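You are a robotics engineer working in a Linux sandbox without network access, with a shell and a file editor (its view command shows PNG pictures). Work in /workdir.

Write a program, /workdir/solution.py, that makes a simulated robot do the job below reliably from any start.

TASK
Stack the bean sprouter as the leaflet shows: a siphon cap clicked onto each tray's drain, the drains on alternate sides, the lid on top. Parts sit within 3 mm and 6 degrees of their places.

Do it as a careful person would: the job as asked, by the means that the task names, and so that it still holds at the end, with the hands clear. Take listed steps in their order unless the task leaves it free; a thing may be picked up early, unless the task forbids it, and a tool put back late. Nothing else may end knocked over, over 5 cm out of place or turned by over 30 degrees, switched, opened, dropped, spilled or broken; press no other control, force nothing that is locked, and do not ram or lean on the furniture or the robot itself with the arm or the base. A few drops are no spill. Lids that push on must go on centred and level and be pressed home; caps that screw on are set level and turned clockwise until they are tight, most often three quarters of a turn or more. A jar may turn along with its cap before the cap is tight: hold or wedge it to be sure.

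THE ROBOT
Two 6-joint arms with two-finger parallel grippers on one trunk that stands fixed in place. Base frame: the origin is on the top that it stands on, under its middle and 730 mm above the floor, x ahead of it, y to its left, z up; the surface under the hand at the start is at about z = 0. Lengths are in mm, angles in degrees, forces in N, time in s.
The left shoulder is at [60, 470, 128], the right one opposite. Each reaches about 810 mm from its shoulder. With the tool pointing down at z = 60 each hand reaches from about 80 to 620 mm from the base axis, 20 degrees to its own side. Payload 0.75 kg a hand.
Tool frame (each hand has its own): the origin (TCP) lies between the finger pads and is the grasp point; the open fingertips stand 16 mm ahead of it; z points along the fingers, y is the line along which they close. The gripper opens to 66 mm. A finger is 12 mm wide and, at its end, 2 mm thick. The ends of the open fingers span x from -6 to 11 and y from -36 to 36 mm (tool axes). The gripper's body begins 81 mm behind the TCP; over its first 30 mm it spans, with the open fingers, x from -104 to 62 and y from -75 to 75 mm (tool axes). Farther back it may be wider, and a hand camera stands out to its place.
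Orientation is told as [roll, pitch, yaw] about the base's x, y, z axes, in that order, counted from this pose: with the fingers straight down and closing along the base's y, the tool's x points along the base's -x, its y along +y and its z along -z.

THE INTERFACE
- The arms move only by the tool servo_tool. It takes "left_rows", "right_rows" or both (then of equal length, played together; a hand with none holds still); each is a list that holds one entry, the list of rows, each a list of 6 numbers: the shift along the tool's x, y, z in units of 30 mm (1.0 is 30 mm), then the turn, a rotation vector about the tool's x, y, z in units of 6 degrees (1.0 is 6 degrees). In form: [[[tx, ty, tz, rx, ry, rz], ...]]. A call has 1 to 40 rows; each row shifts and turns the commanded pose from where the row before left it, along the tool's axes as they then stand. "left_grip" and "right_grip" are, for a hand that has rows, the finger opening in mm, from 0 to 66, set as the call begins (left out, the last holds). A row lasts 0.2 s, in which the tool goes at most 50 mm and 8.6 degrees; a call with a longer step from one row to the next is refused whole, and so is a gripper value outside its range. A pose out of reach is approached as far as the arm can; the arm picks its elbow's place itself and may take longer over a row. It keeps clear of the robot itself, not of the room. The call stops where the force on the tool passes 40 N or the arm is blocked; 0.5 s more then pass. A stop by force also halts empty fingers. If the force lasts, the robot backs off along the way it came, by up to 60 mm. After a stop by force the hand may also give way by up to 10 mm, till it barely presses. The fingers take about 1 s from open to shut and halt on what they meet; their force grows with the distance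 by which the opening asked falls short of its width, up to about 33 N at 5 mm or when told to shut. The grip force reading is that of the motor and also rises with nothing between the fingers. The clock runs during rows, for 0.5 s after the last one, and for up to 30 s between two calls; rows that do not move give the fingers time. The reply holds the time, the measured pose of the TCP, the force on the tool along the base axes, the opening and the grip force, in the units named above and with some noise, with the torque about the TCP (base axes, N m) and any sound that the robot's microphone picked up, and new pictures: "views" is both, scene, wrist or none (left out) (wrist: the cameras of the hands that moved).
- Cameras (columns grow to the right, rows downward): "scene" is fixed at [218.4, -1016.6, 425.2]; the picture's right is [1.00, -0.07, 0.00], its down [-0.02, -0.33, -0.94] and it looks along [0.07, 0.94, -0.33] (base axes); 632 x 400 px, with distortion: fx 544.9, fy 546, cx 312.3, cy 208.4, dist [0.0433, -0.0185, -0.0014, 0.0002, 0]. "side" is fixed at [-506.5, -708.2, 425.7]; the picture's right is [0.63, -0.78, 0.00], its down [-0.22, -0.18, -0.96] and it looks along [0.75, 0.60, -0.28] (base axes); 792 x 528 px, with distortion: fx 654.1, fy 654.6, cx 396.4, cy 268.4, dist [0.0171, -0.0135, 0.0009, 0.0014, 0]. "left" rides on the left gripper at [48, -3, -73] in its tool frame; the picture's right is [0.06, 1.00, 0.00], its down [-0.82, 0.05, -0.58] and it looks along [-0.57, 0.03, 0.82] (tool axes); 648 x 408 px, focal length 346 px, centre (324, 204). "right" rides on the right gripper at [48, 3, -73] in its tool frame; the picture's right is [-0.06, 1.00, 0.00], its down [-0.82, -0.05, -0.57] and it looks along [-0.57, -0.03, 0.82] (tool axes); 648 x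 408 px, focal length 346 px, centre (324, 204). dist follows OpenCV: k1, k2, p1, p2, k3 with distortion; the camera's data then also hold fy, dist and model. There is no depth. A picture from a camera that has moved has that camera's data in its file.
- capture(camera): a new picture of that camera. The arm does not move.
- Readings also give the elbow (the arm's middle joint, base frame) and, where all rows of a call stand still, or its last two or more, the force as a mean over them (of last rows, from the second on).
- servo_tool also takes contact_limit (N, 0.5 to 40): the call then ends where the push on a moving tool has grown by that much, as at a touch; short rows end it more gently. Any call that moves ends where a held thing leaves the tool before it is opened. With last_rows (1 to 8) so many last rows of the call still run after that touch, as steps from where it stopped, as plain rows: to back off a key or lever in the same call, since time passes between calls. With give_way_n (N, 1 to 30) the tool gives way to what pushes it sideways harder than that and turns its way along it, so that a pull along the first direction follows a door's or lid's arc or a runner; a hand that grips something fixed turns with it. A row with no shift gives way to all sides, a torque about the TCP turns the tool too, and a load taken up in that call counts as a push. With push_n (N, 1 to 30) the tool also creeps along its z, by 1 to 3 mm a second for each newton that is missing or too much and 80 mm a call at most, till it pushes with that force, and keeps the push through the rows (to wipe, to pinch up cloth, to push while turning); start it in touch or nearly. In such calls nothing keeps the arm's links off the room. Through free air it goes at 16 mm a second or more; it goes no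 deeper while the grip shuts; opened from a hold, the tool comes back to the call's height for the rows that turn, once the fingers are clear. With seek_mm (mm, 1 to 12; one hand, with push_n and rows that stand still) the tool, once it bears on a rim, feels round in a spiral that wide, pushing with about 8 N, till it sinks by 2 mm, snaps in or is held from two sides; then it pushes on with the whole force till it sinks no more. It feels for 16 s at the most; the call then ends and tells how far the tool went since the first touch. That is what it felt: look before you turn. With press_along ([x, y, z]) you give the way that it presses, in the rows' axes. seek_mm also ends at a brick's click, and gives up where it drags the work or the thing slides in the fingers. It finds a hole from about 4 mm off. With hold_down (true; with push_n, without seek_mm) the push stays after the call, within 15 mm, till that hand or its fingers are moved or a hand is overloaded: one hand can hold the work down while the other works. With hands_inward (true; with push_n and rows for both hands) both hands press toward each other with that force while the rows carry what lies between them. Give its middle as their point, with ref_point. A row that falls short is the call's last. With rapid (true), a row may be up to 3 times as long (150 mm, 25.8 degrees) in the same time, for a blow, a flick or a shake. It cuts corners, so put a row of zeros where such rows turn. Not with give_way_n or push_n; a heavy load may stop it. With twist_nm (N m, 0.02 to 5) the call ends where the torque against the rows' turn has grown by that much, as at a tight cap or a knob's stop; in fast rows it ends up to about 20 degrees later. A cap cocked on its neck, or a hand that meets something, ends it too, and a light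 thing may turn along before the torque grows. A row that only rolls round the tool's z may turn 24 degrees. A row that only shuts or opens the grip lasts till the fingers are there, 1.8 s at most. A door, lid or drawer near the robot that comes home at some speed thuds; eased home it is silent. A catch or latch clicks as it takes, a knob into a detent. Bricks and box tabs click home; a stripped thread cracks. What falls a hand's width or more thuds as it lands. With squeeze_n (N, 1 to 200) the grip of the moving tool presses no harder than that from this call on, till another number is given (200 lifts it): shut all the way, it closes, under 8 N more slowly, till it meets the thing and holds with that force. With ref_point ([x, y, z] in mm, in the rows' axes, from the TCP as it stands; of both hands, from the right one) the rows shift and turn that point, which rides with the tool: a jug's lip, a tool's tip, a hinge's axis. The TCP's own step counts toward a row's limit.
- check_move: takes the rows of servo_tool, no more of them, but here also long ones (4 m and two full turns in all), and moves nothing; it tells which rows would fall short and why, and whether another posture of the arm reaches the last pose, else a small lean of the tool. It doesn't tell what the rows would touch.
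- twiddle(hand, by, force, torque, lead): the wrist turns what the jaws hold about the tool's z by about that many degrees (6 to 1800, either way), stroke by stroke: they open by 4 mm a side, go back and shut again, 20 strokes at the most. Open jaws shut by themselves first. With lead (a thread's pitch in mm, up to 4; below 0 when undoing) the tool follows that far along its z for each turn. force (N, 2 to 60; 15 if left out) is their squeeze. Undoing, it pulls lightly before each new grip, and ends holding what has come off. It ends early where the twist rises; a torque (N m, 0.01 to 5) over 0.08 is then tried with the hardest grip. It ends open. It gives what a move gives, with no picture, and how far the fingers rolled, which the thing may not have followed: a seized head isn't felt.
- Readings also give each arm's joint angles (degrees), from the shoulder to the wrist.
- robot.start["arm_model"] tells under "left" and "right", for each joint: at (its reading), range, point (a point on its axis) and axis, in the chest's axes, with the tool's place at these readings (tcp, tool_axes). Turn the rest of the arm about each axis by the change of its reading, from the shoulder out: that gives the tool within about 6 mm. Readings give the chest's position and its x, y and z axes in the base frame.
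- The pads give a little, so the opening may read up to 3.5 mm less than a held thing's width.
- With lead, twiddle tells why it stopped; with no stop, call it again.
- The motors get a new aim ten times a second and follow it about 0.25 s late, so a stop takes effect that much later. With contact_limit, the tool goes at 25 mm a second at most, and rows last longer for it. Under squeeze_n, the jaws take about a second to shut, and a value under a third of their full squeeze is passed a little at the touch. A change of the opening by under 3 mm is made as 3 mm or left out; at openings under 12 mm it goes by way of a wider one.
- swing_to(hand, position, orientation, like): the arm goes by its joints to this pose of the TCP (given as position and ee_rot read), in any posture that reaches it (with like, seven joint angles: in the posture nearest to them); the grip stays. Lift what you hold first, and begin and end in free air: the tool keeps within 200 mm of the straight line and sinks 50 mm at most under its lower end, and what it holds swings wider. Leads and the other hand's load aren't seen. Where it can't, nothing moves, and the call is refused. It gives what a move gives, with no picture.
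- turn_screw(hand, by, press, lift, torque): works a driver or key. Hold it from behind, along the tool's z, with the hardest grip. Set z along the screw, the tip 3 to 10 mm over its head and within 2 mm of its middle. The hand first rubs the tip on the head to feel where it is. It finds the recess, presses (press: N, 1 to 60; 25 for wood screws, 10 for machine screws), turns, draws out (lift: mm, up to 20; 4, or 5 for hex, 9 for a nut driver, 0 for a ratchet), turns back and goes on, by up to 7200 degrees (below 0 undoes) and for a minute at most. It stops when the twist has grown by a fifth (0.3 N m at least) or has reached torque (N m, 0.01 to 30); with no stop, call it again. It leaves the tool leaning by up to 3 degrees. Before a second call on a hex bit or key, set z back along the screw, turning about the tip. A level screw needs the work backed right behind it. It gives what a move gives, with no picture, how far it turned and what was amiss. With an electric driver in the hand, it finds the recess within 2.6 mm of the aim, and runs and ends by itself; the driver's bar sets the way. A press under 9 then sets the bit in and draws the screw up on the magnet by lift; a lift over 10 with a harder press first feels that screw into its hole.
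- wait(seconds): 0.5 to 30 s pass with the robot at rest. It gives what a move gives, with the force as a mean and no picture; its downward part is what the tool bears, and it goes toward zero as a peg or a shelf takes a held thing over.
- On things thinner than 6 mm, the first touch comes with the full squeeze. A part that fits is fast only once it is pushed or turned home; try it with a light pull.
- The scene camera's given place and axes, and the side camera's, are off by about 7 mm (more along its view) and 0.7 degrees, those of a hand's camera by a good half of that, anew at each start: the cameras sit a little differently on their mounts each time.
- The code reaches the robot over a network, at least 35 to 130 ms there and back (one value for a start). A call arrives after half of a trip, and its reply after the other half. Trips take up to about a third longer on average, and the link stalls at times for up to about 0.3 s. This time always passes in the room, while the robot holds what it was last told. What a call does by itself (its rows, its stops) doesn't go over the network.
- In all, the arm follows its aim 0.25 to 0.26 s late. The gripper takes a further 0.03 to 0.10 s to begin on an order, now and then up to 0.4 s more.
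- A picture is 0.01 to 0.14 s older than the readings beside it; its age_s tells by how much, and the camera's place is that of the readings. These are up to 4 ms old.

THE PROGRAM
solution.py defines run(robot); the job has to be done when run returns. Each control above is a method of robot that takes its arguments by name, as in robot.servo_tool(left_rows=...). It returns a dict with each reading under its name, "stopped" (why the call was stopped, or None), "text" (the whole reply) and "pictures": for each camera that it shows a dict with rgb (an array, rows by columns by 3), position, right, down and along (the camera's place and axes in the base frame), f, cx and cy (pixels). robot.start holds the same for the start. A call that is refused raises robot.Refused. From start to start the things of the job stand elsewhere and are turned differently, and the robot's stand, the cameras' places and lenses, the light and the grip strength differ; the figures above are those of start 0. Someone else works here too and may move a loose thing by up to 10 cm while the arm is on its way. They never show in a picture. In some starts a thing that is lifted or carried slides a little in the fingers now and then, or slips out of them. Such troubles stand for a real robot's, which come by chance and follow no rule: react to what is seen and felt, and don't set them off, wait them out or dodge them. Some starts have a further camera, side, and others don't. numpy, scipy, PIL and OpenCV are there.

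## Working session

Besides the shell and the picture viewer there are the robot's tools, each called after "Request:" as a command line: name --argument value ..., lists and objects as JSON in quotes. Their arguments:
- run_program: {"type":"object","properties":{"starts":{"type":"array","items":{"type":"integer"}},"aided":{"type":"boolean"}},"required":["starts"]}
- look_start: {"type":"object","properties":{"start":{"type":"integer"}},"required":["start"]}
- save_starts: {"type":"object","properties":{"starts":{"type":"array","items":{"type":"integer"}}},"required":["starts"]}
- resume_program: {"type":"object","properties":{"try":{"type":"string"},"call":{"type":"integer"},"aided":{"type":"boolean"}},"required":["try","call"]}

Start 0 reads:
clock: 0.0
left_position: [337.8, 107.6, 219.8]
left_ee_rot: [0.6, 0.5, 0.0]
left_contact_force: [0.7, -0.8, 0.8]
left_wrist_torque: [0.02, 0.01, -0.01]
left_grip_width: 66.0
left_grip_force: 0.0
left_joint angles: [52.5, 20.6, 0.0, 63.4, 0.0, 96.9, 52.5]
left_elbow: [157.9, 341.8, 388.1]
right_position: [315.6, -160.9, 220.9]
right_ee_rot: [-0.6, 0.4, 0.0]
right_contact_force: [0.1, 0.7, 0.0]
right_wrist_torque: [0.0, -0.03, -0.02]
right_grip_width: 66.0
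right_grip_force: 0.1
right_joint angles: [50.4, 8.6, 0.0, 80.5, 0.0, 91.7, 50.3]
right_elbow: [126.1, -389.8, 415.9]
chest position: [-0.0, -0.2, 127.9]
chest axes: [[1.0, 0.0, 0.0], [0.0, 1.0, 0.0], [0.0, 0.0, 1.0]]
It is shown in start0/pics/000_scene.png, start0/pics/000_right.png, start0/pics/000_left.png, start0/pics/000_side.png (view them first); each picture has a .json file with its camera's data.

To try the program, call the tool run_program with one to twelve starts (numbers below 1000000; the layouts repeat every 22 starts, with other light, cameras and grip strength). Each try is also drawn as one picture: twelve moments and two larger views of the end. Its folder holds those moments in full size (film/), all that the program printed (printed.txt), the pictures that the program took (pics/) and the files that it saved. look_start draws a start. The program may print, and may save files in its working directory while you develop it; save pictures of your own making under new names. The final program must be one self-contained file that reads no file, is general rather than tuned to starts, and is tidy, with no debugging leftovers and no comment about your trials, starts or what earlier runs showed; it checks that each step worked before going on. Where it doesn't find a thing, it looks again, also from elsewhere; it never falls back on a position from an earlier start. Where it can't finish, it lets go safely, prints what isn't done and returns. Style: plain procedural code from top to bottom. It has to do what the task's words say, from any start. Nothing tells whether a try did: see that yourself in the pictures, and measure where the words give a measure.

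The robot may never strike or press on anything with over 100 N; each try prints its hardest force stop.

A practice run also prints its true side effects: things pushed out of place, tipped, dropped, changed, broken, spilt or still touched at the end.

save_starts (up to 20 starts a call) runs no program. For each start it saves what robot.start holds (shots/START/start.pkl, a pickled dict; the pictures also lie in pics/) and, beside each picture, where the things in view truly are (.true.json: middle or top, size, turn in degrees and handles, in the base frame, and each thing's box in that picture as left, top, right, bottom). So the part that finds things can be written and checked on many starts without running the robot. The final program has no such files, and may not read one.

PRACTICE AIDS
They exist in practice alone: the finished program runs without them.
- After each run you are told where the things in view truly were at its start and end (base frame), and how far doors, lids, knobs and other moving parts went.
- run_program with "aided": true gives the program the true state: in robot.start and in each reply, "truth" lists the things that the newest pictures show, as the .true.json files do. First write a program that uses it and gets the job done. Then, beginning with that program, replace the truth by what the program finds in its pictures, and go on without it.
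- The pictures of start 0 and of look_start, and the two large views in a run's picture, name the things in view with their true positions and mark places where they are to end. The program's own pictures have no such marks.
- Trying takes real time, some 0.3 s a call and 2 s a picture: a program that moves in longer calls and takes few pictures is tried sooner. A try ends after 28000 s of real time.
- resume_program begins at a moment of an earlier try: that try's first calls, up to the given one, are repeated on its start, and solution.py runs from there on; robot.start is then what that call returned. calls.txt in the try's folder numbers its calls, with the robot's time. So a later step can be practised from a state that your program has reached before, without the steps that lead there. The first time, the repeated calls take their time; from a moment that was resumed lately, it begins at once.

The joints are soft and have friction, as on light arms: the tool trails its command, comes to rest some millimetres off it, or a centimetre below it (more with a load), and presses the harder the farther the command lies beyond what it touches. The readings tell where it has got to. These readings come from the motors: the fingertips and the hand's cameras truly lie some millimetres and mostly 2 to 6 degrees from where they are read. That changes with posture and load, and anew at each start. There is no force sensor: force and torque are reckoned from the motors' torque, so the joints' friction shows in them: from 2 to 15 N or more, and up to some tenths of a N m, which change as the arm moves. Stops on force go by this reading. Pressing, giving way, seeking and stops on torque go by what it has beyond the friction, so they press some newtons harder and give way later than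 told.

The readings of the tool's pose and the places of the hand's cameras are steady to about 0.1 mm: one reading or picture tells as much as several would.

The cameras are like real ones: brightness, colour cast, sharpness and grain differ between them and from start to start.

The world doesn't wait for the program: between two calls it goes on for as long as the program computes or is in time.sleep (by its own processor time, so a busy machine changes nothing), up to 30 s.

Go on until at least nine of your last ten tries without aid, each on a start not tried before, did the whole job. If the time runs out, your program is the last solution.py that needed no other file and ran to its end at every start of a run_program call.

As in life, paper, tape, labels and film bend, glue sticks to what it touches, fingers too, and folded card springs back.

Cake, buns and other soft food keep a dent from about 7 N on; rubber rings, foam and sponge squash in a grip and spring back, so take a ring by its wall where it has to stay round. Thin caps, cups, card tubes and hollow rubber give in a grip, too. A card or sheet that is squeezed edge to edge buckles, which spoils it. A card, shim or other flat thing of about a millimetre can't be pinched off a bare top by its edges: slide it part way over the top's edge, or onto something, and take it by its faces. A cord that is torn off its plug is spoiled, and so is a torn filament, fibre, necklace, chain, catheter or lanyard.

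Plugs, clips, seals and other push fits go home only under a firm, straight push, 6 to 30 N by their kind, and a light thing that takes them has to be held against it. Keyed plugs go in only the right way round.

```bash
cd /workdir && ls -laR . | head -50 && cat start0/pics/*.json; nproc; free -g; python3 -c "import cv2, numpy, scipy; print(cv2.__version__, numpy.__version__, scipy.__version__)"
```

```text
.:
total 16
drwxr-xr-x  4 agent agent 4096 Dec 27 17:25 .
drwxr-xr-x 22 root  root  4096 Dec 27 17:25 ..
drwxr-xr-x  2 agent agent 4096 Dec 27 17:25 pics
drwxr-xr-x  3 agent agent 4096 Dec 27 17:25 start0

./pics:
total 8
drwxr-xr-x 2 agent agent 4096 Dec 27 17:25 .
drwxr-xr-x 4 agent agent 4096 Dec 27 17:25 ..

./start0:
total 12
drwxr-xr-x 3 agent agent 4096 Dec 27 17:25 .
drwxr-xr-x 4 agent agent 4096 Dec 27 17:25 ..
drwxr-xr-x 2 agent agent 4096 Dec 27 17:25 pics

./start0/pics:
total 1600
drwxr-xr-x 2 agent agent   4096 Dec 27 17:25 .
drwxr-xr-x 3 agent agent   4096 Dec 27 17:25 ..
-rw-r--r-- 1 agent agent    193 Jan  1  1970 000_left.json
-rw-r--r-- 1 agent agent 348657 Jan  1  1970 000_left.png
-rw-r--r-- 1 agent agent    198 Jan  1  1970 000_right.json
-rw-r--r-- 1 agent agent 366552 Jan  1  1970 000_right.png
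-rw-r--r-- 1 agent agent    276 Jan  1  1970 000_scene.json
-rw-r--r-- 1 agent agent 335429 Jan  1  1970 000_scene.png
-rw-r--r-- 1 agent agent    275 Jan  1  1970 000_side.json
-rw-r--r-- 1 agent agent 555069 Jan  1  1970 000_side.png
{"position": [290.4, 104.1, 293.5], "right": [-0.06, 0.9981, 0.0136], "down": [0.8207, 0.0415, 0.5699], "along": [0.5682, 0.0454, -0.8217], "f": 345.5, "cx": 324.0, "cy": 204.0, "age_s": 0.034}{"position": [268.7, -156.5, 294.1], "right": [0.0587, 0.9982, -0.0084], "down": [0.8205, -0.0433, 0.5699], "along": [0.5685, -0.0404, -0.8216], "f": 345.5, "cx": 324.0, "cy": 204.0, "age_s": 0.018}{"position": [218.4, -1016.6, 425.2], "right": [0.9976, -0.0698, 0.0], "down": [-0.0233, -0.3331, -0.9426], "along": [0.0658, 0.9403, -0.3339], "f": 544.9, "cx": 312.3, "cy": 208.4, "fy": 546.0, "dist": [0.0433, -0.0185, -0.0014, 0.0002, 0], "model": "radial", "age_s": 0.019}{"position": [-506.5, -708.2, 425.7], "right": [0.6286, -0.7778, 0.0], "down": [-0.2168, -0.1752, -0.9603], "along": [0.7469, 0.6036, -0.2788], "f": 654.1, "cx": 396.4, "cy": 268.4, "fy": 654.6, "dist": [0.0171, -0.0135, 0.0009, 0.0014, 0], "model": "radial", "age_s": 0.032}2
               total        used        free      shared  buff/cache   available
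Mem:               3           0           3           0           0           3
Swap:              0           0           0
4.12.0 2.3.5 1.16.1
```

View /workdir/start0/pics/000_scene.png

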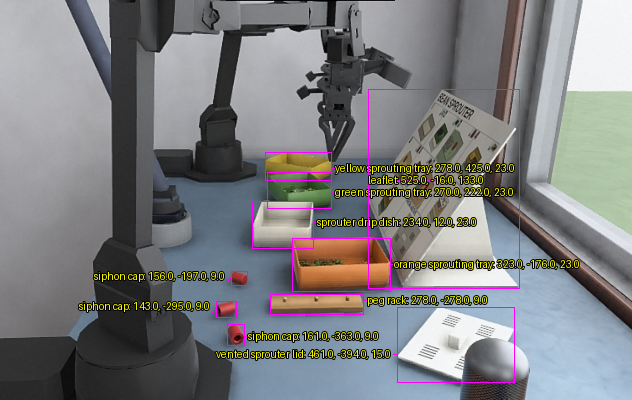

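View /workdir/start0/pics/000_right.png

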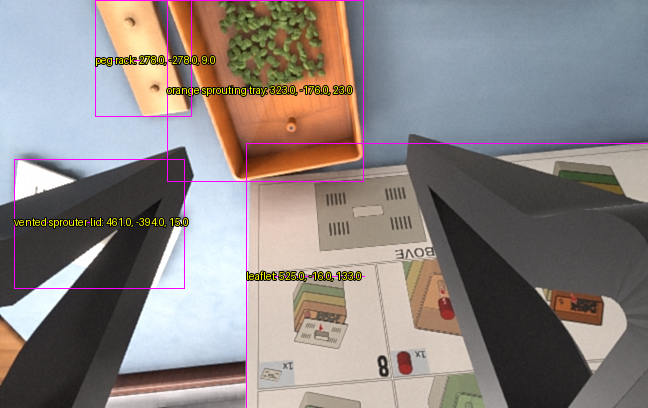

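View /workdir/start0/pics/000_left.png

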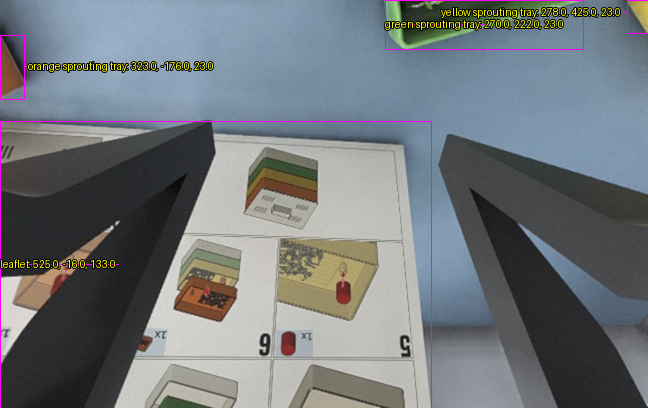

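View /workdir/start0/pics/000_side.png

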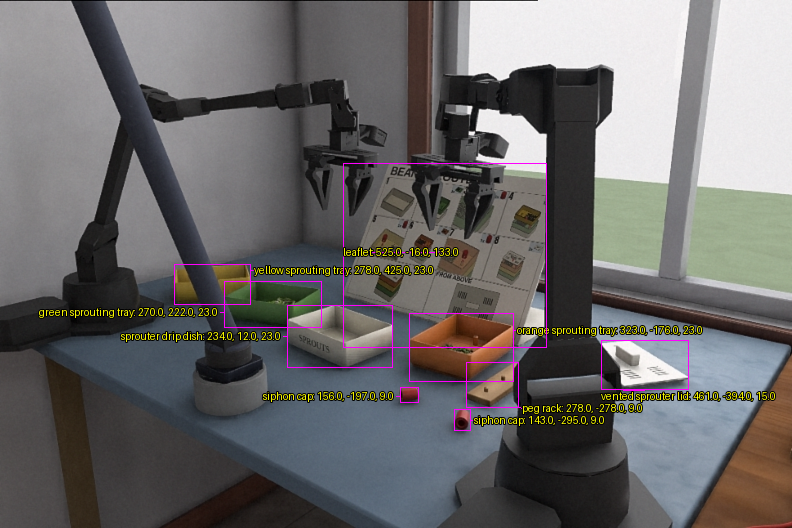

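Request:
save_starts --starts '[0,1,2,3,4,5,6,7,8,9,10]'

```text
shots/0: start.pkl, pics/000_scene.true.json, pics/000_right.true.json, pics/000_left.true.json, pics/000_side.true.json
shots/1: start.pkl, pics/000_scene.true.json, pics/000_right.true.json, pics/000_left.true.json, pics/000_side.true.json
shots/2: start.pkl, pics/000_scene.true.json, pics/000_right.true.json, pics/000_left.true.json, pics/000_side.true.json
shots/3: start.pkl, pics/000_scene.true.json, pics/000_right.true.json, pics/000_left.true.json, pics/000_side.true.json
shots/4: start.pkl, pics/000_scene.true.json, pics/000_right.true.json, pics/000_left.true.json, pics/000_side.true.json
shots/5: start.pkl, pics/000_scene.true.json, pics/000_right.true.json, pics/000_left.true.json, pics/000_side.true.json
shots/6: start.pkl, pics/000_scene.true.json, pics/000_right.true.json, pics/000_left.true.json, pics/000_side.true.json
shots/7: start.pkl, pics/000_scene.true.json, pics/000_right.true.json, pics/000_left.true.json, pics/000_side.true.json
shots/8: start.pkl, pics/000_scene.true.json, pics/000_right.true.json, pics/000_left.true.json, pics/000_side.true.json
shots/9: start.pkl, pics/000_scene.true.json, pics/000_right.true.json, pics/000_left.true.json, pics/000_side.true.json
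shots/10: start.pkl, pics/000_scene.true.json, pics/000_right.true.json, pics/000_left.true.json, pics/000_side.true.json
```

Request:
look_start --start 1

```text
clock: 0.0
left_position: [336.3, 111.2, 220.8]
left_ee_rot: [0.6, 0.4, 0.0]
left_contact_force: [-0.5, 0.2, -0.4]
left_wrist_torque: [-0.04, -0.06, 0.0]
left_grip_width: 65.9
left_grip_force: 0.1
left_joint angles: [52.4, 19.7, 0.0, 64.6, 0.0, 96.5, 52.3]
left_elbow: [155.9, 345.9, 390.9]
right_position: [354.6, -222.5, 221.4]
right_ee_rot: [-0.4, 0.5, 0.0]
right_contact_force: [0.1, 0.2, -0.4]
right_wrist_torque: [-0.01, 0.04, -0.04]
right_grip_width: 65.9
right_grip_force: 0.0
right_joint angles: [40.0, 5.3, 0.0, 84.7, 0.0, 90.6, 40.0]
right_elbow: [126.9, -414.0, 421.1]
chest position: [-0.0, -0.0, 128.0]
chest axes: [[1.0, 0.0, 0.0], [0.0, 1.0, 0.0], [0.0, 0.0, 1.0]]
pictures: runs/002_start1/pics/000_scene.png, runs/002_start1/pics/000_right.png, runs/002_start1/pics/000_left.png, runs/002_start1/pics/000_side.png
```

```bash
cd /workdir && ls -R shots/0 runs; for f in shots/0/pics/*.true.json; do echo $f; cat $f; echo; done; python3 -c "
import pickle
s=pickle.load(open('shots/0/start.pkl','rb'))
for k,v in s.items():
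    if k=='pictures':
        for c,p in v.items(): print(c,{a:(b.shape if a=='rgb' else b) for a,b in p.items()})
    else: print(k,':',v)
"
```

```text
runs:
002_start1

runs/002_start1:
pics

runs/002_start1/pics:
000_left.json
000_left.png
000_right.json
000_right.png
000_scene.json
000_scene.png
000_side.json
000_side.png

shots/0:
pics
start.pkl

shots/0/pics:
000_left.json
000_left.png
000_left.true.json
000_right.json
000_right.png
000_right.true.json
000_scene.json
000_scene.png
000_scene.true.json
000_side.json
000_side.png
000_side.true.json
shots/0/pics/000_left.true.json
{"time_s": 0.0, "things": [{"name": "sprouter drip dish", "centre": [234.0, 12.0, 23.0], "size": [150.0, 110.0, 45.0], "yaw": -96.0, "tilt": 0, "foot_top_z": [0.0, 45.0]}, {"name": "green sprouting tray", "centre": [270.0, 222.0, 23.0], "size": [150.0, 110.0, 46.0], "yaw": 108.0, "tilt": 0, "foot_top_z": [0.0, 46.0], "box": [385, 0, 583, 49]}, {"name": "yellow sprouting tray", "centre": [278.0, 425.0, 23.0], "size": [150.0, 110.0, 46.0], "yaw": 146.0, "tilt": 0, "foot_top_z": [0.0, 46.0], "box": [627, 0, 648, 33]}, {"name": "orange sprouting tray", "centre": [323.0, -176.0, 23.0], "size": [150.0, 110.0, 46.0], "yaw": 4.0, "tilt": 0, "foot_top_z": [0.0, 46.0], "box": [0, 35, 24, 99]}, {"name": "vented sprouter lid", "centre": [461.0, -394.0, 15.0], "size": [150.0, 110.0, 30.0], "yaw": -126.0, "tilt": 0, "foot_top_z": [0.0, 30.0]}, {"name": "siphon cap", "centre": [161.0, -363.0, 9.0], "size": [18.0, 18.0, 23.0], "yaw": 109.0, "tilt": 90, "foot_top_z": [0.0, 18.0]}, {"name": "siphon cap", "centre": [156.0, -197.0, 9.0], "size": [18.0, 18.0, 23.0], "yaw": -35.0, "tilt": 90, "foot_top_z": [0.0, 18.0]}, {"name": "siphon cap", "centre": [143.0, -295.0, 9.0], "size": [18.0, 18.0, 23.0], "yaw": 27.0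, "tilt": 90, "foot_top_z": [0.0, 18.0]}, {"name": "peg rack", "centre": [278.0, -278.0, 9.0], "size": [40.0, 140.0, 17.0], "yaw": -90.0, "tilt": 0, "foot_top_z": [0.0, 17.0]}, {"name": "leaflet", "centre": [525.0, -16.0, 133.0], "size": [420.0, 193.0, 265.0], "yaw": -92.0, "tilt": 0, "foot_top_z": [0.0, 265.0], "box": [0, 121, 431, 408]}]}
shots/0/pics/000_right.true.json
{"time_s": 0.0, "things": [{"name": "sprouter drip dish", "centre": [234.0, 12.0, 23.0], "size": [150.0, 110.0, 45.0], "yaw": -96.0, "tilt": 0, "foot_top_z": [0.0, 45.0]}, {"name": "green sprouting tray", "centre": [270.0, 222.0, 23.0], "size": [150.0, 110.0, 46.0], "yaw": 108.0, "tilt": 0, "foot_top_z": [0.0, 46.0]}, {"name": "yellow sprouting tray", "centre": [278.0, 425.0, 23.0], "size": [150.0, 110.0, 46.0], "yaw": 146.0, "tilt": 0, "foot_top_z": [0.0, 46.0]}, {"name": "orange sprouting tray", "centre": [323.0, -176.0, 23.0], "size": [150.0, 110.0, 46.0], "yaw": 4.0, "tilt": 0, "foot_top_z": [0.0, 46.0], "box": [167, 0, 363, 181]}, {"name": "vented sprouter lid", "centre": [461.0, -394.0, 15.0], "size": [150.0, 110.0, 30.0], "yaw": -126.0, "tilt": 0, "foot_top_z": [0.0, 30.0], "box": [14, 159, 184, 288]}, {"name": "siphon cap", "centre": [161.0, -363.0, 9.0], "size": [18.0, 18.0, 23.0], "yaw": 109.0, "tilt": 90, "foot_top_z": [0.0, 18.0]}, {"name": "siphon cap", "centre": [156.0, -197.0, 9.0], "size": [18.0, 18.0, 23.0], "yaw": -35.0, "tilt": 90, "foot_top_z": [0.0, 18.0]}, {"name": "siphon cap", "centre": [143.0, -295.0, 9.0], "size": [18.0, 18.0, 23.0], "yaw": 27.0, "tilt": 90, "foot_top_z": [0.0, 18.0]}, {"name": "peg rack", "centre": [278.0, -278.0, 9.0], "size": [40.0, 140.0, 17.0], "yaw": -90.0, "tilt": 0, "foot_top_z": [0.0, 17.0], "box": [95, 0, 191, 116]}, {"name": "leaflet", "centre": [525.0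, -16.0, 133.0], "size": [420.0, 193.0, 265.0], "yaw": -92.0, "tilt": 0, "foot_top_z": [0.0, 265.0], "box": [246, 143, 648, 408]}]}
shots/0/pics/000_scene.true.json
{"time_s": 0.0, "things": [{"name": "sprouter drip dish", "centre": [234.0, 12.0, 23.0], "size": [150.0, 110.0, 45.0], "yaw": -96.0, "tilt": 0, "foot_top_z": [0.0, 45.0], "box": [252, 201, 313, 248]}, {"name": "green sprouting tray", "centre": [270.0, 222.0, 23.0], "size": [150.0, 110.0, 46.0], "yaw": 108.0, "tilt": 0, "foot_top_z": [0.0, 46.0], "box": [267, 172, 331, 208]}, {"name": "yellow sprouting tray", "centre": [278.0, 425.0, 23.0], "size": [150.0, 110.0, 46.0], "yaw": 146.0, "tilt": 0, "foot_top_z": [0.0, 46.0], "box": [265, 152, 331, 180]}, {"name": "orange sprouting tray", "centre": [323.0, -176.0, 23.0], "size": [150.0, 110.0, 46.0], "yaw": 4.0, "tilt": 0, "foot_top_z": [0.0, 46.0], "box": [292, 238, 390, 291]}, {"name": "vented sprouter lid", "centre": [461.0, -394.0, 15.0], "size": [150.0, 110.0, 30.0], "yaw": -126.0, "tilt": 0, "foot_top_z": [0.0, 30.0], "box": [397, 307, 514, 382]}, {"name": "siphon cap", "centre": [161.0, -363.0, 9.0], "size": [18.0, 18.0, 23.0], "yaw": 109.0, "tilt": 90, "foot_top_z": [0.0, 18.0], "box": [227, 324, 244, 345]}, {"name": "siphon cap", "centre": [156.0, -197.0, 9.0], "size": [18.0, 18.0, 23.0], "yaw": -35.0, "tilt": 90, "foot_top_z": [0.0, 18.0], "box": [231, 271, 247, 285]}, {"name": "siphon cap", "centre": [143.0, -295.0, 9.0], "size": [18.0, 18.0, 23.0], "yaw": 27.0, "tilt": 90, "foot_top_z": [0.0, 18.0], "box": [216, 301, 236, 317]}, {"name": "peg rack", "centre": [278.0, -278.0, 9.0], "size": [40.0, 140.0, 17.0], "yaw": -90.0, "tilt": 0, "foot_top_z": [0.0, 17.0], "box": [270, 294, 363, 314]}, {"name": "leaflet", "centre": [525.0, -16.0, 133.0], "size": [420.0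, 193.0, 265.0], "yaw": -92.0, "tilt": 0, "foot_top_z": [0.0, 265.0], "box": [368, 89, 519, 288]}]}
shots/0/pics/000_side.true.json
{"time_s": 0.0, "things": [{"name": "sprouter drip dish", "centre": [234.0, 12.0, 23.0], "size": [150.0, 110.0, 45.0], "yaw": -96.0, "tilt": 0, "foot_top_z": [0.0, 45.0], "box": [287, 305, 392, 367]}, {"name": "green sprouting tray", "centre": [270.0, 222.0, 23.0], "size": [150.0, 110.0, 46.0], "yaw": 108.0, "tilt": 0, "foot_top_z": [0.0, 46.0], "box": [224, 281, 321, 327]}, {"name": "yellow sprouting tray", "centre": [278.0, 425.0, 23.0], "size": [150.0, 110.0, 46.0], "yaw": 146.0, "tilt": 0, "foot_top_z": [0.0, 46.0], "box": [174, 264, 250, 304]}, {"name": "orange sprouting tray", "centre": [323.0, -176.0, 23.0], "size": [150.0, 110.0, 46.0], "yaw": 4.0, "tilt": 0, "foot_top_z": [0.0, 46.0], "box": [409, 313, 513, 381]}, {"name": "vented sprouter lid", "centre": [461.0, -394.0, 15.0], "size": [150.0, 110.0, 30.0], "yaw": -126.0, "tilt": 0, "foot_top_z": [0.0, 30.0], "box": [601, 340, 688, 389]}, {"name": "siphon cap", "centre": [161.0, -363.0, 9.0], "size": [18.0, 18.0, 23.0], "yaw": 109.0, "tilt": 90, "foot_top_z": [0.0, 18.0]}, {"name": "siphon cap", "centre": [156.0, -197.0, 9.0], "size": [18.0, 18.0, 23.0], "yaw": -35.0, "tilt": 90, "foot_top_z": [0.0, 18.0], "box": [400, 387, 418, 402]}, {"name": "siphon cap", "centre": [143.0, -295.0, 9.0], "size": [18.0, 18.0, 23.0], "yaw": 27.0, "tilt": 90, "foot_top_z": [0.0, 18.0], "box": [454, 409, 470, 430]}, {"name": "peg rack", "centre": [278.0, -278.0, 9.0], "size": [40.0, 140.0, 17.0], "yaw": -90.0, "tilt": 0, "foot_top_z": [0.0, 17.0], "box": [466, 362, 518, 407]}, {"name": "leaflet", "centre": [525.0, -16.0, 133.0], "size": [420.0, 193.0, 265.0], "yaw": -92.0, "tilt": 0, "foot_top_z": [0.0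, 265.0], "box": [343, 163, 546, 347]}]}
stopped : None
text : clock: 0.0
left_position: [337.8, 107.6, 219.8]
left_ee_rot: [0.6, 0.5, 0.0]
left_contact_force: [0.7, -0.8, 0.8]
left_wrist_torque: [0.02, 0.01, -0.01]
left_grip_width: 66.0
left_grip_force: 0.0
left_joint angles: [52.5, 20.6, 0.0, 63.4, 0.0, 96.9, 52.5]
left_elbow: [157.9, 341.8, 388.1]
right_position: [315.6, -160.9, 220.9]
right_ee_rot: [-0.6, 0.4, 0.0]
right_contact_force: [0.1, 0.7, 0.0]
right_wrist_torque: [0.0, -0.03, -0.02]
right_grip_width: 66.0
right_grip_force: 0.1
right_joint angles: [50.4, 8.6, 0.0, 80.5, 0.0, 91.7, 50.3]
right_elbow: [126.1, -389.8, 415.9]
chest position: [-0.0, -0.2, 127.9]
chest axes: [[1.0, 0.0, 0.0], [0.0, 1.0, 0.0], [0.0, 0.0, 1.0]]
clock : 0.0
left_position : [337.8, 107.6, 219.8]
left_ee_rot : [0.6, 0.5, 0.0]
left_contact_force : [0.7, -0.8, 0.8]
left_wrist_torque : [0.02, 0.01, -0.01]
left_grip_width : 66.0
left_grip_force : 0.0
left_joint angles : [52.5, 20.6, 0.0, 63.4, 0.0, 96.9, 52.5]
left_elbow : [157.9, 341.8, 388.1]
right_position : [315.6, -160.9, 220.9]
right_ee_rot : [-0.6, 0.4, 0.0]
right_contact_force : [0.1, 0.7, 0.0]
right_wrist_torque : [0.0, -0.03, -0.02]
right_grip_width : 66.0
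right_grip_force : 0.1
right_joint angles : [50.4, 8.6, 0.0, 80.5, 0.0, 91.7, 50.3]
right_elbow : [126.1, -389.8, 415.9]
chest position : [-0.0, -0.2, 127.9]
chest axes : [[1.0, 0.0, 0.0], [0.0, 1.0, 0.0], [0.0, 0.0, 1.0]]
scene {'position': array([  218.4, -1016.6,   425.2]), 'right': array([ 0.9976, -0.0698,  0.    ]), 'down': array([-0.0233, -0.3331, -0.9426]), 'along': array([ 0.0658,  0.9403, -0.3339]), 'f': 544.9, 'cx': 312.3, 'cy': 208.4, 'fy': 546.0, 'dist': array([ 0.0433, -0.0185, -0.0014,  0.0002,  0.    ]), 'model': 'radial', 'age_s': 0.019, 'rgb': (400, 632, 3)}
right {'position': array([ 268.7, -156.5,  294.1]), 'right': array([ 0.0587,  0.9982, -0.0084]), 'down': array([ 0.8205, -0.0433,  0.5699]), 'along': array([ 0.5685, -0.0404, -0.8216]), 'f': 345.5, 'cx': 324.0, 'cy': 204.0, 'age_s': 0.018, 'rgb': (408, 648, 3)}
left {'position': array([290.4, 104.1, 293.5]), 'right': array([-0.06  ,  0.9981,  0.0136]), 'down': array([0.8207, 0.0415, 0.5699]), 'along': array([ 0.5682,  0.0454, -0.8217]), 'f': 345.5, 'cx': 324.0, 'cy': 204.0, 'age_s': 0.034, 'rgb': (408, 648, 3)}
side {'position': array([-506.5, -708.2,  425.7]), 'right': array([ 0.6286, -0.7778,  0.    ]), 'down': array([-0.2168, -0.1752, -0.9603]), 'along': array([ 0.7469,  0.6036, -0.2788]), 'f': 654.1, 'cx': 396.4, 'cy': 268.4, 'fy': 654.6, 'dist': array([ 0.0171, -0.0135,  0.0009,  0.0014,  0.    ]), 'model': 'radial', 'age_s': 0.032, 'rgb': (528, 792, 3)}
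arm_model : {'left': {'at': [52.54, 20.56, 0.0, 63.39, 0.03, 96.88, 52.45], 'range': [[-175.0, 175.0], [-104.0, 70.0], [0.0, 0.0], [2.0, 178.0], [-175.0, 175.0], [-105.0, 126.0], [-175.0, 175.0]], 'point': [[60.0, 470.0, -48.0], [60.0, 470.0, 0.0], [60.0, 470.0, 0.0], [158.0, 342.1, 260.0], [279.0, 184.3, 281.1], [339.5, 105.3, 291.6], [338.5, 106.5, 186.9]], 'axis': [[0.0, 0.0, -1.0], [0.7937, 0.6083, 0.0], [0.0, 0.0, 0.0], [0.7937, 0.6083, 0.0], [-0.6049, 0.7893, -0.1054], [0.7938, 0.6082, -0.0004], [0.0091, -0.0112, 0.9999]], 'slides': [False, False, False, False, False, False, False], 'tcp': [337.7, 107.6, 91.9], 'tool_axes': [[-1.0, 0.0006, 0.0083], [0.0007, 0.9999, 0.0112], [-0.0083, 0.0112, -0.9999]]}, 'right': {'at': [50.38, 8.59, 0.0, 80.49, 0.02, 91.67, 50.3], 'range': [[-175.0, 175.0], [-104.0, 70.0], [0.0, 0.0], [2.0, 178.0], [-175.0, 175.0], [-105.0, 126.0], [-175.0, 175.0]], 'point': [[60.0, -470.0, -48.0], [60.0, -470.0, 0.0], [60.0, -470.0, 0.0], [126.1, -390.1, 287.8], [253.6, -236.1, 291.0], [317.4, -159.1, 292.6], [316.5, -160.1, 187.9]], 'axis': [[0.0, 0.0, 1.0], [-0.7703, 0.6377, 0.0], [0.0, 0.0, 0.0], [-0.7703, 0.6377, 0.0], [0.6377, 0.7702, 0.0162], [-0.7703, 0.6377, 0.0003], [-0.0085, -0.0098, -0.9999]], 'slides': [False, False, False, False, False, False, False], 'tcp': [315.8, -161.1, 92.9], 'tool_axes': [[-1.0, -0.0006, 0.0077], [-0.0006, 1.0, -0.0098], [-0.0077, -0.0098, -0.9999]]}}
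```

Request:
save_starts --starts '[11,12,13,14,15,16,17,18,19,20,21]'

```text
shots/11: start.pkl, pics/000_scene.true.json, pics/000_right.true.json, pics/000_left.true.json, pics/000_side.true.json
shots/12: start.pkl, pics/000_scene.true.json, pics/000_right.true.json, pics/000_left.true.json, pics/000_side.true.json
shots/13: start.pkl, pics/000_scene.true.json, pics/000_right.true.json, pics/000_left.true.json, pics/000_side.true.json
shots/14: start.pkl, pics/000_scene.true.json, pics/000_right.true.json, pics/000_left.true.json, pics/000_side.true.json
shots/15: start.pkl, pics/000_scene.true.json, pics/000_right.true.json, pics/000_left.true.json, pics/000_side.true.json
shots/16: start.pkl, pics/000_scene.true.json, pics/000_right.true.json, pics/000_left.true.json, pics/000_side.true.json
shots/17: start.pkl, pics/000_scene.true.json, pics/000_right.true.json, pics/000_left.true.json, pics/000_side.true.json
shots/18: start.pkl, pics/000_scene.true.json, pics/000_right.true.json, pics/000_left.true.json, pics/000_side.true.json
shots/19: start.pkl, pics/000_scene.true.json, pics/000_right.true.json, pics/000_left.true.json, pics/000_side.true.json
shots/20: start.pkl, pics/000_scene.true.json, pics/000_right.true.json, pics/000_left.true.json, pics/000_side.true.json
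shots/21: start.pkl, pics/000_scene.true.json, pics/000_right.true.json, pics/000_left.true.json, pics/000_side.true.json
```

```bash
cd /workdir && mkdir -p tools tmp && cat > tools/layouts.py <<'E'
import json,pickle,numpy as np,cv2
for i in range(22):
    t=json.load(open(f'shots/{i}/pics/000_scene.true.json'))
    s=pickle.load(open(f'shots/{i}/start.pkl','rb'))
    print(i, list(s['pictures']), s['left_position'], s['right_position'], s['arm_model']['left']['point'][1], s['chest position'], s['pictures']['scene']['position'])
    print('   ', '; '.join(f"{x['name'].replace('sprouting ','').replace('sprouter ','').replace('siphon ','')} {x['centre'][0]:.0f},{x['centre'][1]:.0f},{x['centre'][2]:.0f} y{x['yaw']:.0f}"+(f" t{x['tilt']}" if x['tilt'] else '') for x in t['things']))
print(set((x['name'],tuple(x['size'])) for i in range(22) for x in json.load(open(f'shots/{i}/pics/000_scene.true.json'))['things']))
E
python3 tools/layouts.py
```

```text
0 ['scene', 'right', 'left', 'side'] [337.8, 107.6, 219.8] [315.6, -160.9, 220.9] [60.0, 470.0, 0.0] [-0.0, -0.2, 127.9] [  218.4 -1016.6   425.2]
    drip dish 234,12,23 y-96; green tray 270,222,23 y108; yellow tray 278,425,23 y146; orange tray 323,-176,23 y4; vented lid 461,-394,15 y-126; cap 161,-363,9 y109 t90; cap 156,-197,9 y-35 t90; cap 143,-295,9 y27 t90; peg rack 278,-278,9 y-90; leaflet 525,-16,133 y-92
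1 ['scene', 'right', 'left', 'side'] [336.3, 111.2, 220.8] [354.6, -222.5, 221.4] [60.0, 470.0, 0.0] [-0.0, -0.0, 128.0] [-782.9 -770.5  739.9]
    drip dish 221,3,23 y165; green tray 277,182,23 y-30; yellow tray 364,403,23 y-31; orange tray 153,-151,23 y179; vented lid 361,-450,15 y-161; cap 299,-280,14 y22 t122; cap 367,-52,9 y53 t90; cap 167,-356,9 y-7 t90; peg rack 219,-291,9 y-83; leaflet 539,-33,133 y-101
2 ['scene', 'right', 'left', 'side'] [290.2, 13.4, 218.9] [365.4, -435.8, 295.1] [60.0, 470.0, 0.0] [-0.1, -0.0, 128.0] [  219.8 -1046.9   443.6]
    drip dish 245,-49,23 y-138; green tray 179,131,23 y1; yellow tray 420,281,23 y45; orange tray 298,-230,23 y178; vented lid 337,-488,15 y143; cap 202,-416,9 y-39 t90; cap 190,-315,9 y170 t90; cap 237,-374,9 y178 t90; leaflet 540,-81,133 y-86; peg rack 278,-328,9 y-90; red plug 245,-720,8 y-90 t90
3 ['scene', 'right', 'left', 'side'] [346.7, 73.2, 219.8] [356.2, -219.5, 222.0] [60.0, 470.0, 0.0] [0.0, -0.3, 128.1] [ 311.7 -963.7  457.7]
    drip dish 296,5,23 y-71; green tray 296,185,23 y-5; yellow tray 294,372,23 y-156; orange tray 239,-182,23 y1; vented lid 364,-416,15 y157; cap 186,-297,9 y-163 t90; cap 382,-168,9 y-153 t90; cap 190,-375,9 y62 t90; peg rack 278,-278,9 y-90; leaflet 543,-4,133 y-94
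4 ['scene', 'right', 'left', 'side'] [322.3, 148.2, 221.1] [320.4, -151.3, 220.8] [60.0, 470.0, 0.0] [0.0, 0.0, 128.1] [ 313.8 -994.7  464.4]
    drip dish 250,29,23 y-26; green tray 194,204,23 y7; yellow tray 267,413,23 y31; orange tray 231,-148,23 y88; vented lid 382,-409,15 y125; cap 332,-126,9 y145 t90; cap 148,-150,9 y-126 t90; cap 135,-87,9 y15 t90; leaflet 533,106,133 y-79; peg rack 278,-278,9 y-90
5 ['scene', 'right', 'left', 'side'] [395.6, 470.5, 204.0] [334.6, -423.9, 313.2] [60.0, 470.0, 0.0] [0.1, -0.0, 127.9] [ 373.6 -962.2  460.2]
    drip dish 230,-21,23 y-95; green tray 211,204,23 y178; yellow tray 293,388,23 y157; orange tray 175,-225,23 y174; vented lid 269,-434,15 y-174; cap 400,-344,9 y-38 t88; cap 247,-526,9 y110 t90; cap 178,-336,9 y-23 t90; peg rack 314,-334,9 y-90; red plug 245,-720,8 y-90 t90
6 ['scene', 'right', 'left', 'side'] [290.1, 7.5, 219.2] [291.0, -300.8, 311.0] [60.0, 470.0, 0.0] [-0.2, 0.1, 128.1] [ 475.  -947.2  501.9]
    drip dish 200,-8,23 y-12; green tray 288,158,23 y170; yellow tray 236,321,23 y4; orange tray 224,-182,23 y0; vented lid 277,-458,15 y-32; cap 331,-43,9 y-82 t90; cap 137,-306,9 y-30 t90; cap 382,-243,9 y15 t90; leaflet 536,-6,133 y-84; peg rack 278,-278,9 y-90
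7 ['scene', 'right', 'left', 'side'] [272.9, 98.7, 277.8] [300.9, -187.5, 282.1] [60.0, 470.0, 0.0] [-0.0, -0.0, 128.0] [-545.9  487.   527.5]
    drip dish 293,-3,23 y-92; green tray 225,171,23 y0; yellow tray 240,325,23 y-180; orange tray 281,-165,23 y1; vented lid 429,-440,15 y-173; cap 141,-92,9 y49 t90; cap 164,-7,9 y-59 t90; cap 366,-309,9 y171 t90; peg rack 278,-278,9 y-90; leaflet 506,38,133 y-81
8 ['scene', 'right', 'left', 'side'] [348.0, 66.9, 240.3] [353.4, -223.7, 249.3] [60.0, 470.0, 0.0] [-0.1, -0.1, 128.0] [-343.4 -772.3  517.2]
    drip dish 294,-15,23 y-91; green tray 110,161,23 y-128; yellow tray 293,415,23 y166; orange tray 270,-168,23 y1; vented lid 274,-460,15 y-127; cap 172,-44,9 y-96 t90; cap 413,-317,9 y-7 t90; cap 142,-243,9 y9 t90; leaflet 543,54,133 y-104; peg rack 219,-282,9 y-106
9 ['scene', 'right', 'left', 'side'] [347.4, 72.7, 219.5] [292.5, -200.3, 296.5] [60.0, 470.0, 0.0] [0.1, -0.2, 127.9] [-81.8   1.8 652.7]
    drip dish 267,-23,23 y7; green tray 327,175,23 y108; yellow tray 253,388,23 y-28; orange tray 259,-180,23 y-1; vented lid 297,-446,15 y119; cap 179,-373,9 y-170 t90; cap 384,-218,9 y-85 t90; cap 400,-281,9 y115 t90; leaflet 547,-21,133 y-97; peg rack 278,-278,9 y-90
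10 ['scene', 'right', 'left', 'side'] [339.6, 101.5, 262.2] [319.6, -152.7, 221.3] [60.0, 470.0, 0.0] [0.1, 0.1, 128.0] [  435.5 -1236.7   744.7]
    drip dish 206,13,23 y-119; green tray 212,215,23 y-66; yellow tray 379,437,23 y82; orange tray 244,-170,23 y90; vented lid 393,-419,15 y-100; cap 345,-234,9 y27 t90; cap 353,-125,9 y134 t90; cap 165,-346,9 y99 t90; peg rack 278,-278,9 y-90; leaflet 502,-27,133 y-92
11 ['scene', 'right', 'left', 'side'] [323.3, 144.8, 220.5] [307.3, -175.7, 248.6] [60.0, 470.0, 0.0] [-0.2, -0.1, 128.0] [-374.6 -696.9  563. ]
    drip dish 194,38,23 y70; green tray 280,318,23 y-108; yellow tray 464,321,23 y115; orange tray 314,-144,23 y1; vented lid 362,-424,15 y-61; cap 162,-163,9 y-114 t90; cap 334,-44,9 y-72 t90; cap 275,-269,9 y37 t88; peg rack 177,-288,9 y-56; leaflet 541,-55,133 y-100
12 ['scene', 'right', 'left', 'side'] [395.8, 470.7, 204.6] [281.4, -310.1, 315.6] [60.0, 470.0, 0.0] [0.0, 0.1, 128.0] [-395.8 -801.   535.9]
    drip dish 187,-32,23 y-79; green tray 279,133,23 y7; yellow tray 273,352,23 y46; orange tray 288,-220,23 y-12; vented lid 269,-488,15 y-70; cap 173,-152,9 y-62 t90; cap 176,-264,9 y69 t90; cap 136,-208,9 y-109 t90; peg rack 278,-328,9 y-90
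13 ['scene', 'right', 'left', 'side'] [284.8, 56.7, 264.7] [359.6, -214.0, 221.6] [60.0, 470.0, 0.0] [-0.1, -0.0, 128.2] [ 266.7 -896.8  391.9]
    drip dish 283,-2,23 y-1; green tray 160,188,23 y-102; yellow tray 317,458,23 y89; orange tray 274,-152,23 y-1; vented lid 427,-297,15 y-88; cap 168,-134,9 y99 t90; cap 167,-357,9 y-158 t90; cap 387,-6,9 y-172 t90; peg rack 278,-278,9 y-90; leaflet 525,107,133 y-87
14 ['scene', 'right', 'left', 'side'] [350.1, 57.0, 219.1] [413.6, -342.6, 222.1] [60.0, 470.0, 0.0] [-0.0, -0.0, 128.0] [-509.5 -710.8  580.7]
    drip dish 135,14,23 y-99; green tray 275,195,23 y13; yellow tray 327,379,23 y-161; orange tray 302,-149,23 y-5; vented lid 390,-444,15 y-115; cap 387,-317,9 y146 t90; cap 137,-264,9 y-5 t90; cap 416,-264,9 y-49 t90; leaflet 500,-20,133 y-90; peg rack 278,-278,9 y-90; red plug 245,-670,8 y-90 t90
15 ['scene', 'right', 'left', 'side'] [328.9, 131.7, 219.4] [319.3, -152.6, 255.3] [60.0, 470.0, 0.0] [0.0, -0.1, 127.9] [  346. -1001.   430.]
    drip dish 258,10,23 y-90; green tray 250,192,23 y-24; yellow tray 317,441,23 y126; orange tray 266,-169,23 y173; vented lid 370,-419,15 y123; cap 170,-306,19 y-118 t90; cap 151,14,9 y-48 t90; cap 378,-155,9 y49 t90; leaflet 537,-12,133 y-98; peg rack 156,-292,9 y-100
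16 ['scene', 'right', 'left', 'side'] [374.1, 187.3, 220.9] [342.5, -91.2, 219.7] [60.0, 470.0, 0.0] [-0.0, -0.0, 128.0] [   58.2 -1249.9   588.2]
    drip dish 213,13,23 y-175; green tray 240,199,23 y35; yellow tray 259,445,23 y162; orange tray 291,-153,23 y17; vented lid 267,-408,15 y107; cap 174,-279,9 y32 t90; cap 338,50,9 y-114 t90; cap 387,-239,9 y90 t88; leaflet 546,42,133 y-74; peg rack 307,-269,9 y-89
17 ['scene', 'right', 'left', 'side'] [348.7, 62.1, 218.6] [405.2, -306.3, 220.4] [60.0, 470.0, 0.0] [0.1, 0.1, 127.8] [ 113.1 -988.5  543.1]
    drip dish 265,11,23 y-110; green tray 69,167,23 y-156; yellow tray 308,383,23 y-54; orange tray 291,-157,23 y2; vented lid 380,-428,15 y-59; cap 244,-247,9 y90 t88; cap 162,-271,9 y97 t90; cap 412,-223,9 y-170 t90; leaflet 539,36,133 y-87; peg rack 274,-294,9 y-86
18 ['scene', 'right', 'left', 'side'] [351.2, 46.8, 218.6] [394.0, -296.8, 221.8] [60.0, 470.0, 0.0] [0.0, -0.0, 127.9] [ 209.8 -982.3  446. ]
    drip dish 271,28,23 y3; green tray 162,196,23 y155; yellow tray 277,404,23 y-169; orange tray 305,-146,23 y-175; vented lid 335,-436,15 y-95; cap 89,-258,9 y-10 t88; cap 211,-327,9 y-64 t88; cap 149,-77,9 y-13 t90; leaflet 553,12,133 y-92; peg rack 208,-281,9 y-81
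19 ['scene', 'right', 'left', 'side'] [345.1, 81.1, 219.9] [309.1, -172.9, 272.6] [60.0, 470.0, 0.0] [0.1, 0.0, 128.0] [-527.3 -949.   618.7]
    drip dish 287,12,23 y172; green tray 160,155,23 y-3; yellow tray 274,377,23 y-136; orange tray 228,-142,23 y-5; vented lid 311,-378,15 y174; cap 364,-83,9 y14 t90; cap 417,-254,9 y30 t90; cap 252,-209,9 y-101 t90; leaflet 519,57,133 y-88; peg rack 252,-268,9 y-83
20 ['scene', 'right', 'left', 'side'] [284.7, 57.1, 267.4] [408.5, -266.7, 221.3] [60.0, 470.0, 0.0] [-0.2, -0.2, 128.1] [ 361.6 -972.1  405.6]
    drip dish 180,-5,23 y176; green tray 197,257,23 y-173; yellow tray 384,436,23 y-68; orange tray 278,-145,23 y-6; vented lid 260,-451,15 y-97; cap 424,-228,9 y131 t90; cap 398,-309,9 y179 t90; cap 316,-316,9 y-27 t90; peg rack 278,-278,9 y-90; leaflet 529,91,133 y-74
21 ['scene', 'right', 'left', 'side'] [351.7, 44.2, 219.8] [360.7, -315.3, 282.2] [60.0, 470.0, 0.0] [-0.1, -0.1, 127.9] [  237.5 -1013.4   362.2]
    drip dish 172,25,23 y-121; green tray 288,254,23 y19; yellow tray 352,439,23 y144; orange tray 256,-153,23 y170; vented lid 256,-456,15 y69; cap 424,-268,9 y-164 t90; cap 158,-296,9 y-103 t90; cap 131,-219,9 y-25 t90; leaflet 551,12,133 y-94; peg rack 278,-278,9 y-90
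{('orange sprouting tray', (150.0, 110.0, 46.0)), ('peg rack', (40.0, 140.0, 17.0)), ('vented sprouter lid', (150.0, 110.0, 30.0)), ('siphon cap', (18.0, 18.0, 23.0)), ('yellow sprouting tray', (150.0, 110.0, 46.0)), ('red plug', (15.0, 15.0, 70.0)), ('sprouter drip dish', (150.0, 110.0, 45.0)), ('green sprouting tray', (150.0, 110.0, 46.0)), ('leaflet', (420.0, 193.0, 265.0))}
```

```bash
cd /workdir && cat > tools/mont.py <<'E'
import sys,cv2,numpy as np
def mont(files,out,cols=3,w=640,labels=None):
    ims=[]
    for k,f in enumerate(files):
        im=cv2.imread(f) if isinstance(f,str) else f
        h=int(w*408/648)
        s=min(w/im.shape[1],h/im.shape[0])
        im=cv2.resize(im,None,fx=s,fy=s,interpolation=cv2.INTER_AREA if s<1 else cv2.INTER_CUBIC)
        c=np.zeros((h,w,3),np.uint8); c[:im.shape[0],:im.shape[1]]=im[:h,:w]
        lab=labels[k] if labels else (f.replace('/pics','')[-32:] if isinstance(f,str) else str(k))
        cv2.putText(c,lab,(4,14),0,0.45,(0,255,255),1)
        ims.append(c)
    while len(ims)%cols: ims.append(np.zeros_like(ims[0]))
    cv2.imwrite(out,np.vstack([np.hstack(ims[i:i+cols]) for i in range(0,len(ims),cols)]))
if __name__=='__main__':
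    mont(sys.argv[4:],sys.argv[1],int(sys.argv[2]),int(sys.argv[3]))
E
python3 tools/mont.py tmp/a.png 3 632 shots/{1,2,5,7,9,10,12,14,15}/pics/000_scene.png
python3 tools/mont.py tmp/b.png 3 632 shots/{1,2,5,7,9,10,12,14,15}/pics/000_side.png
```

```text
(no output)
```

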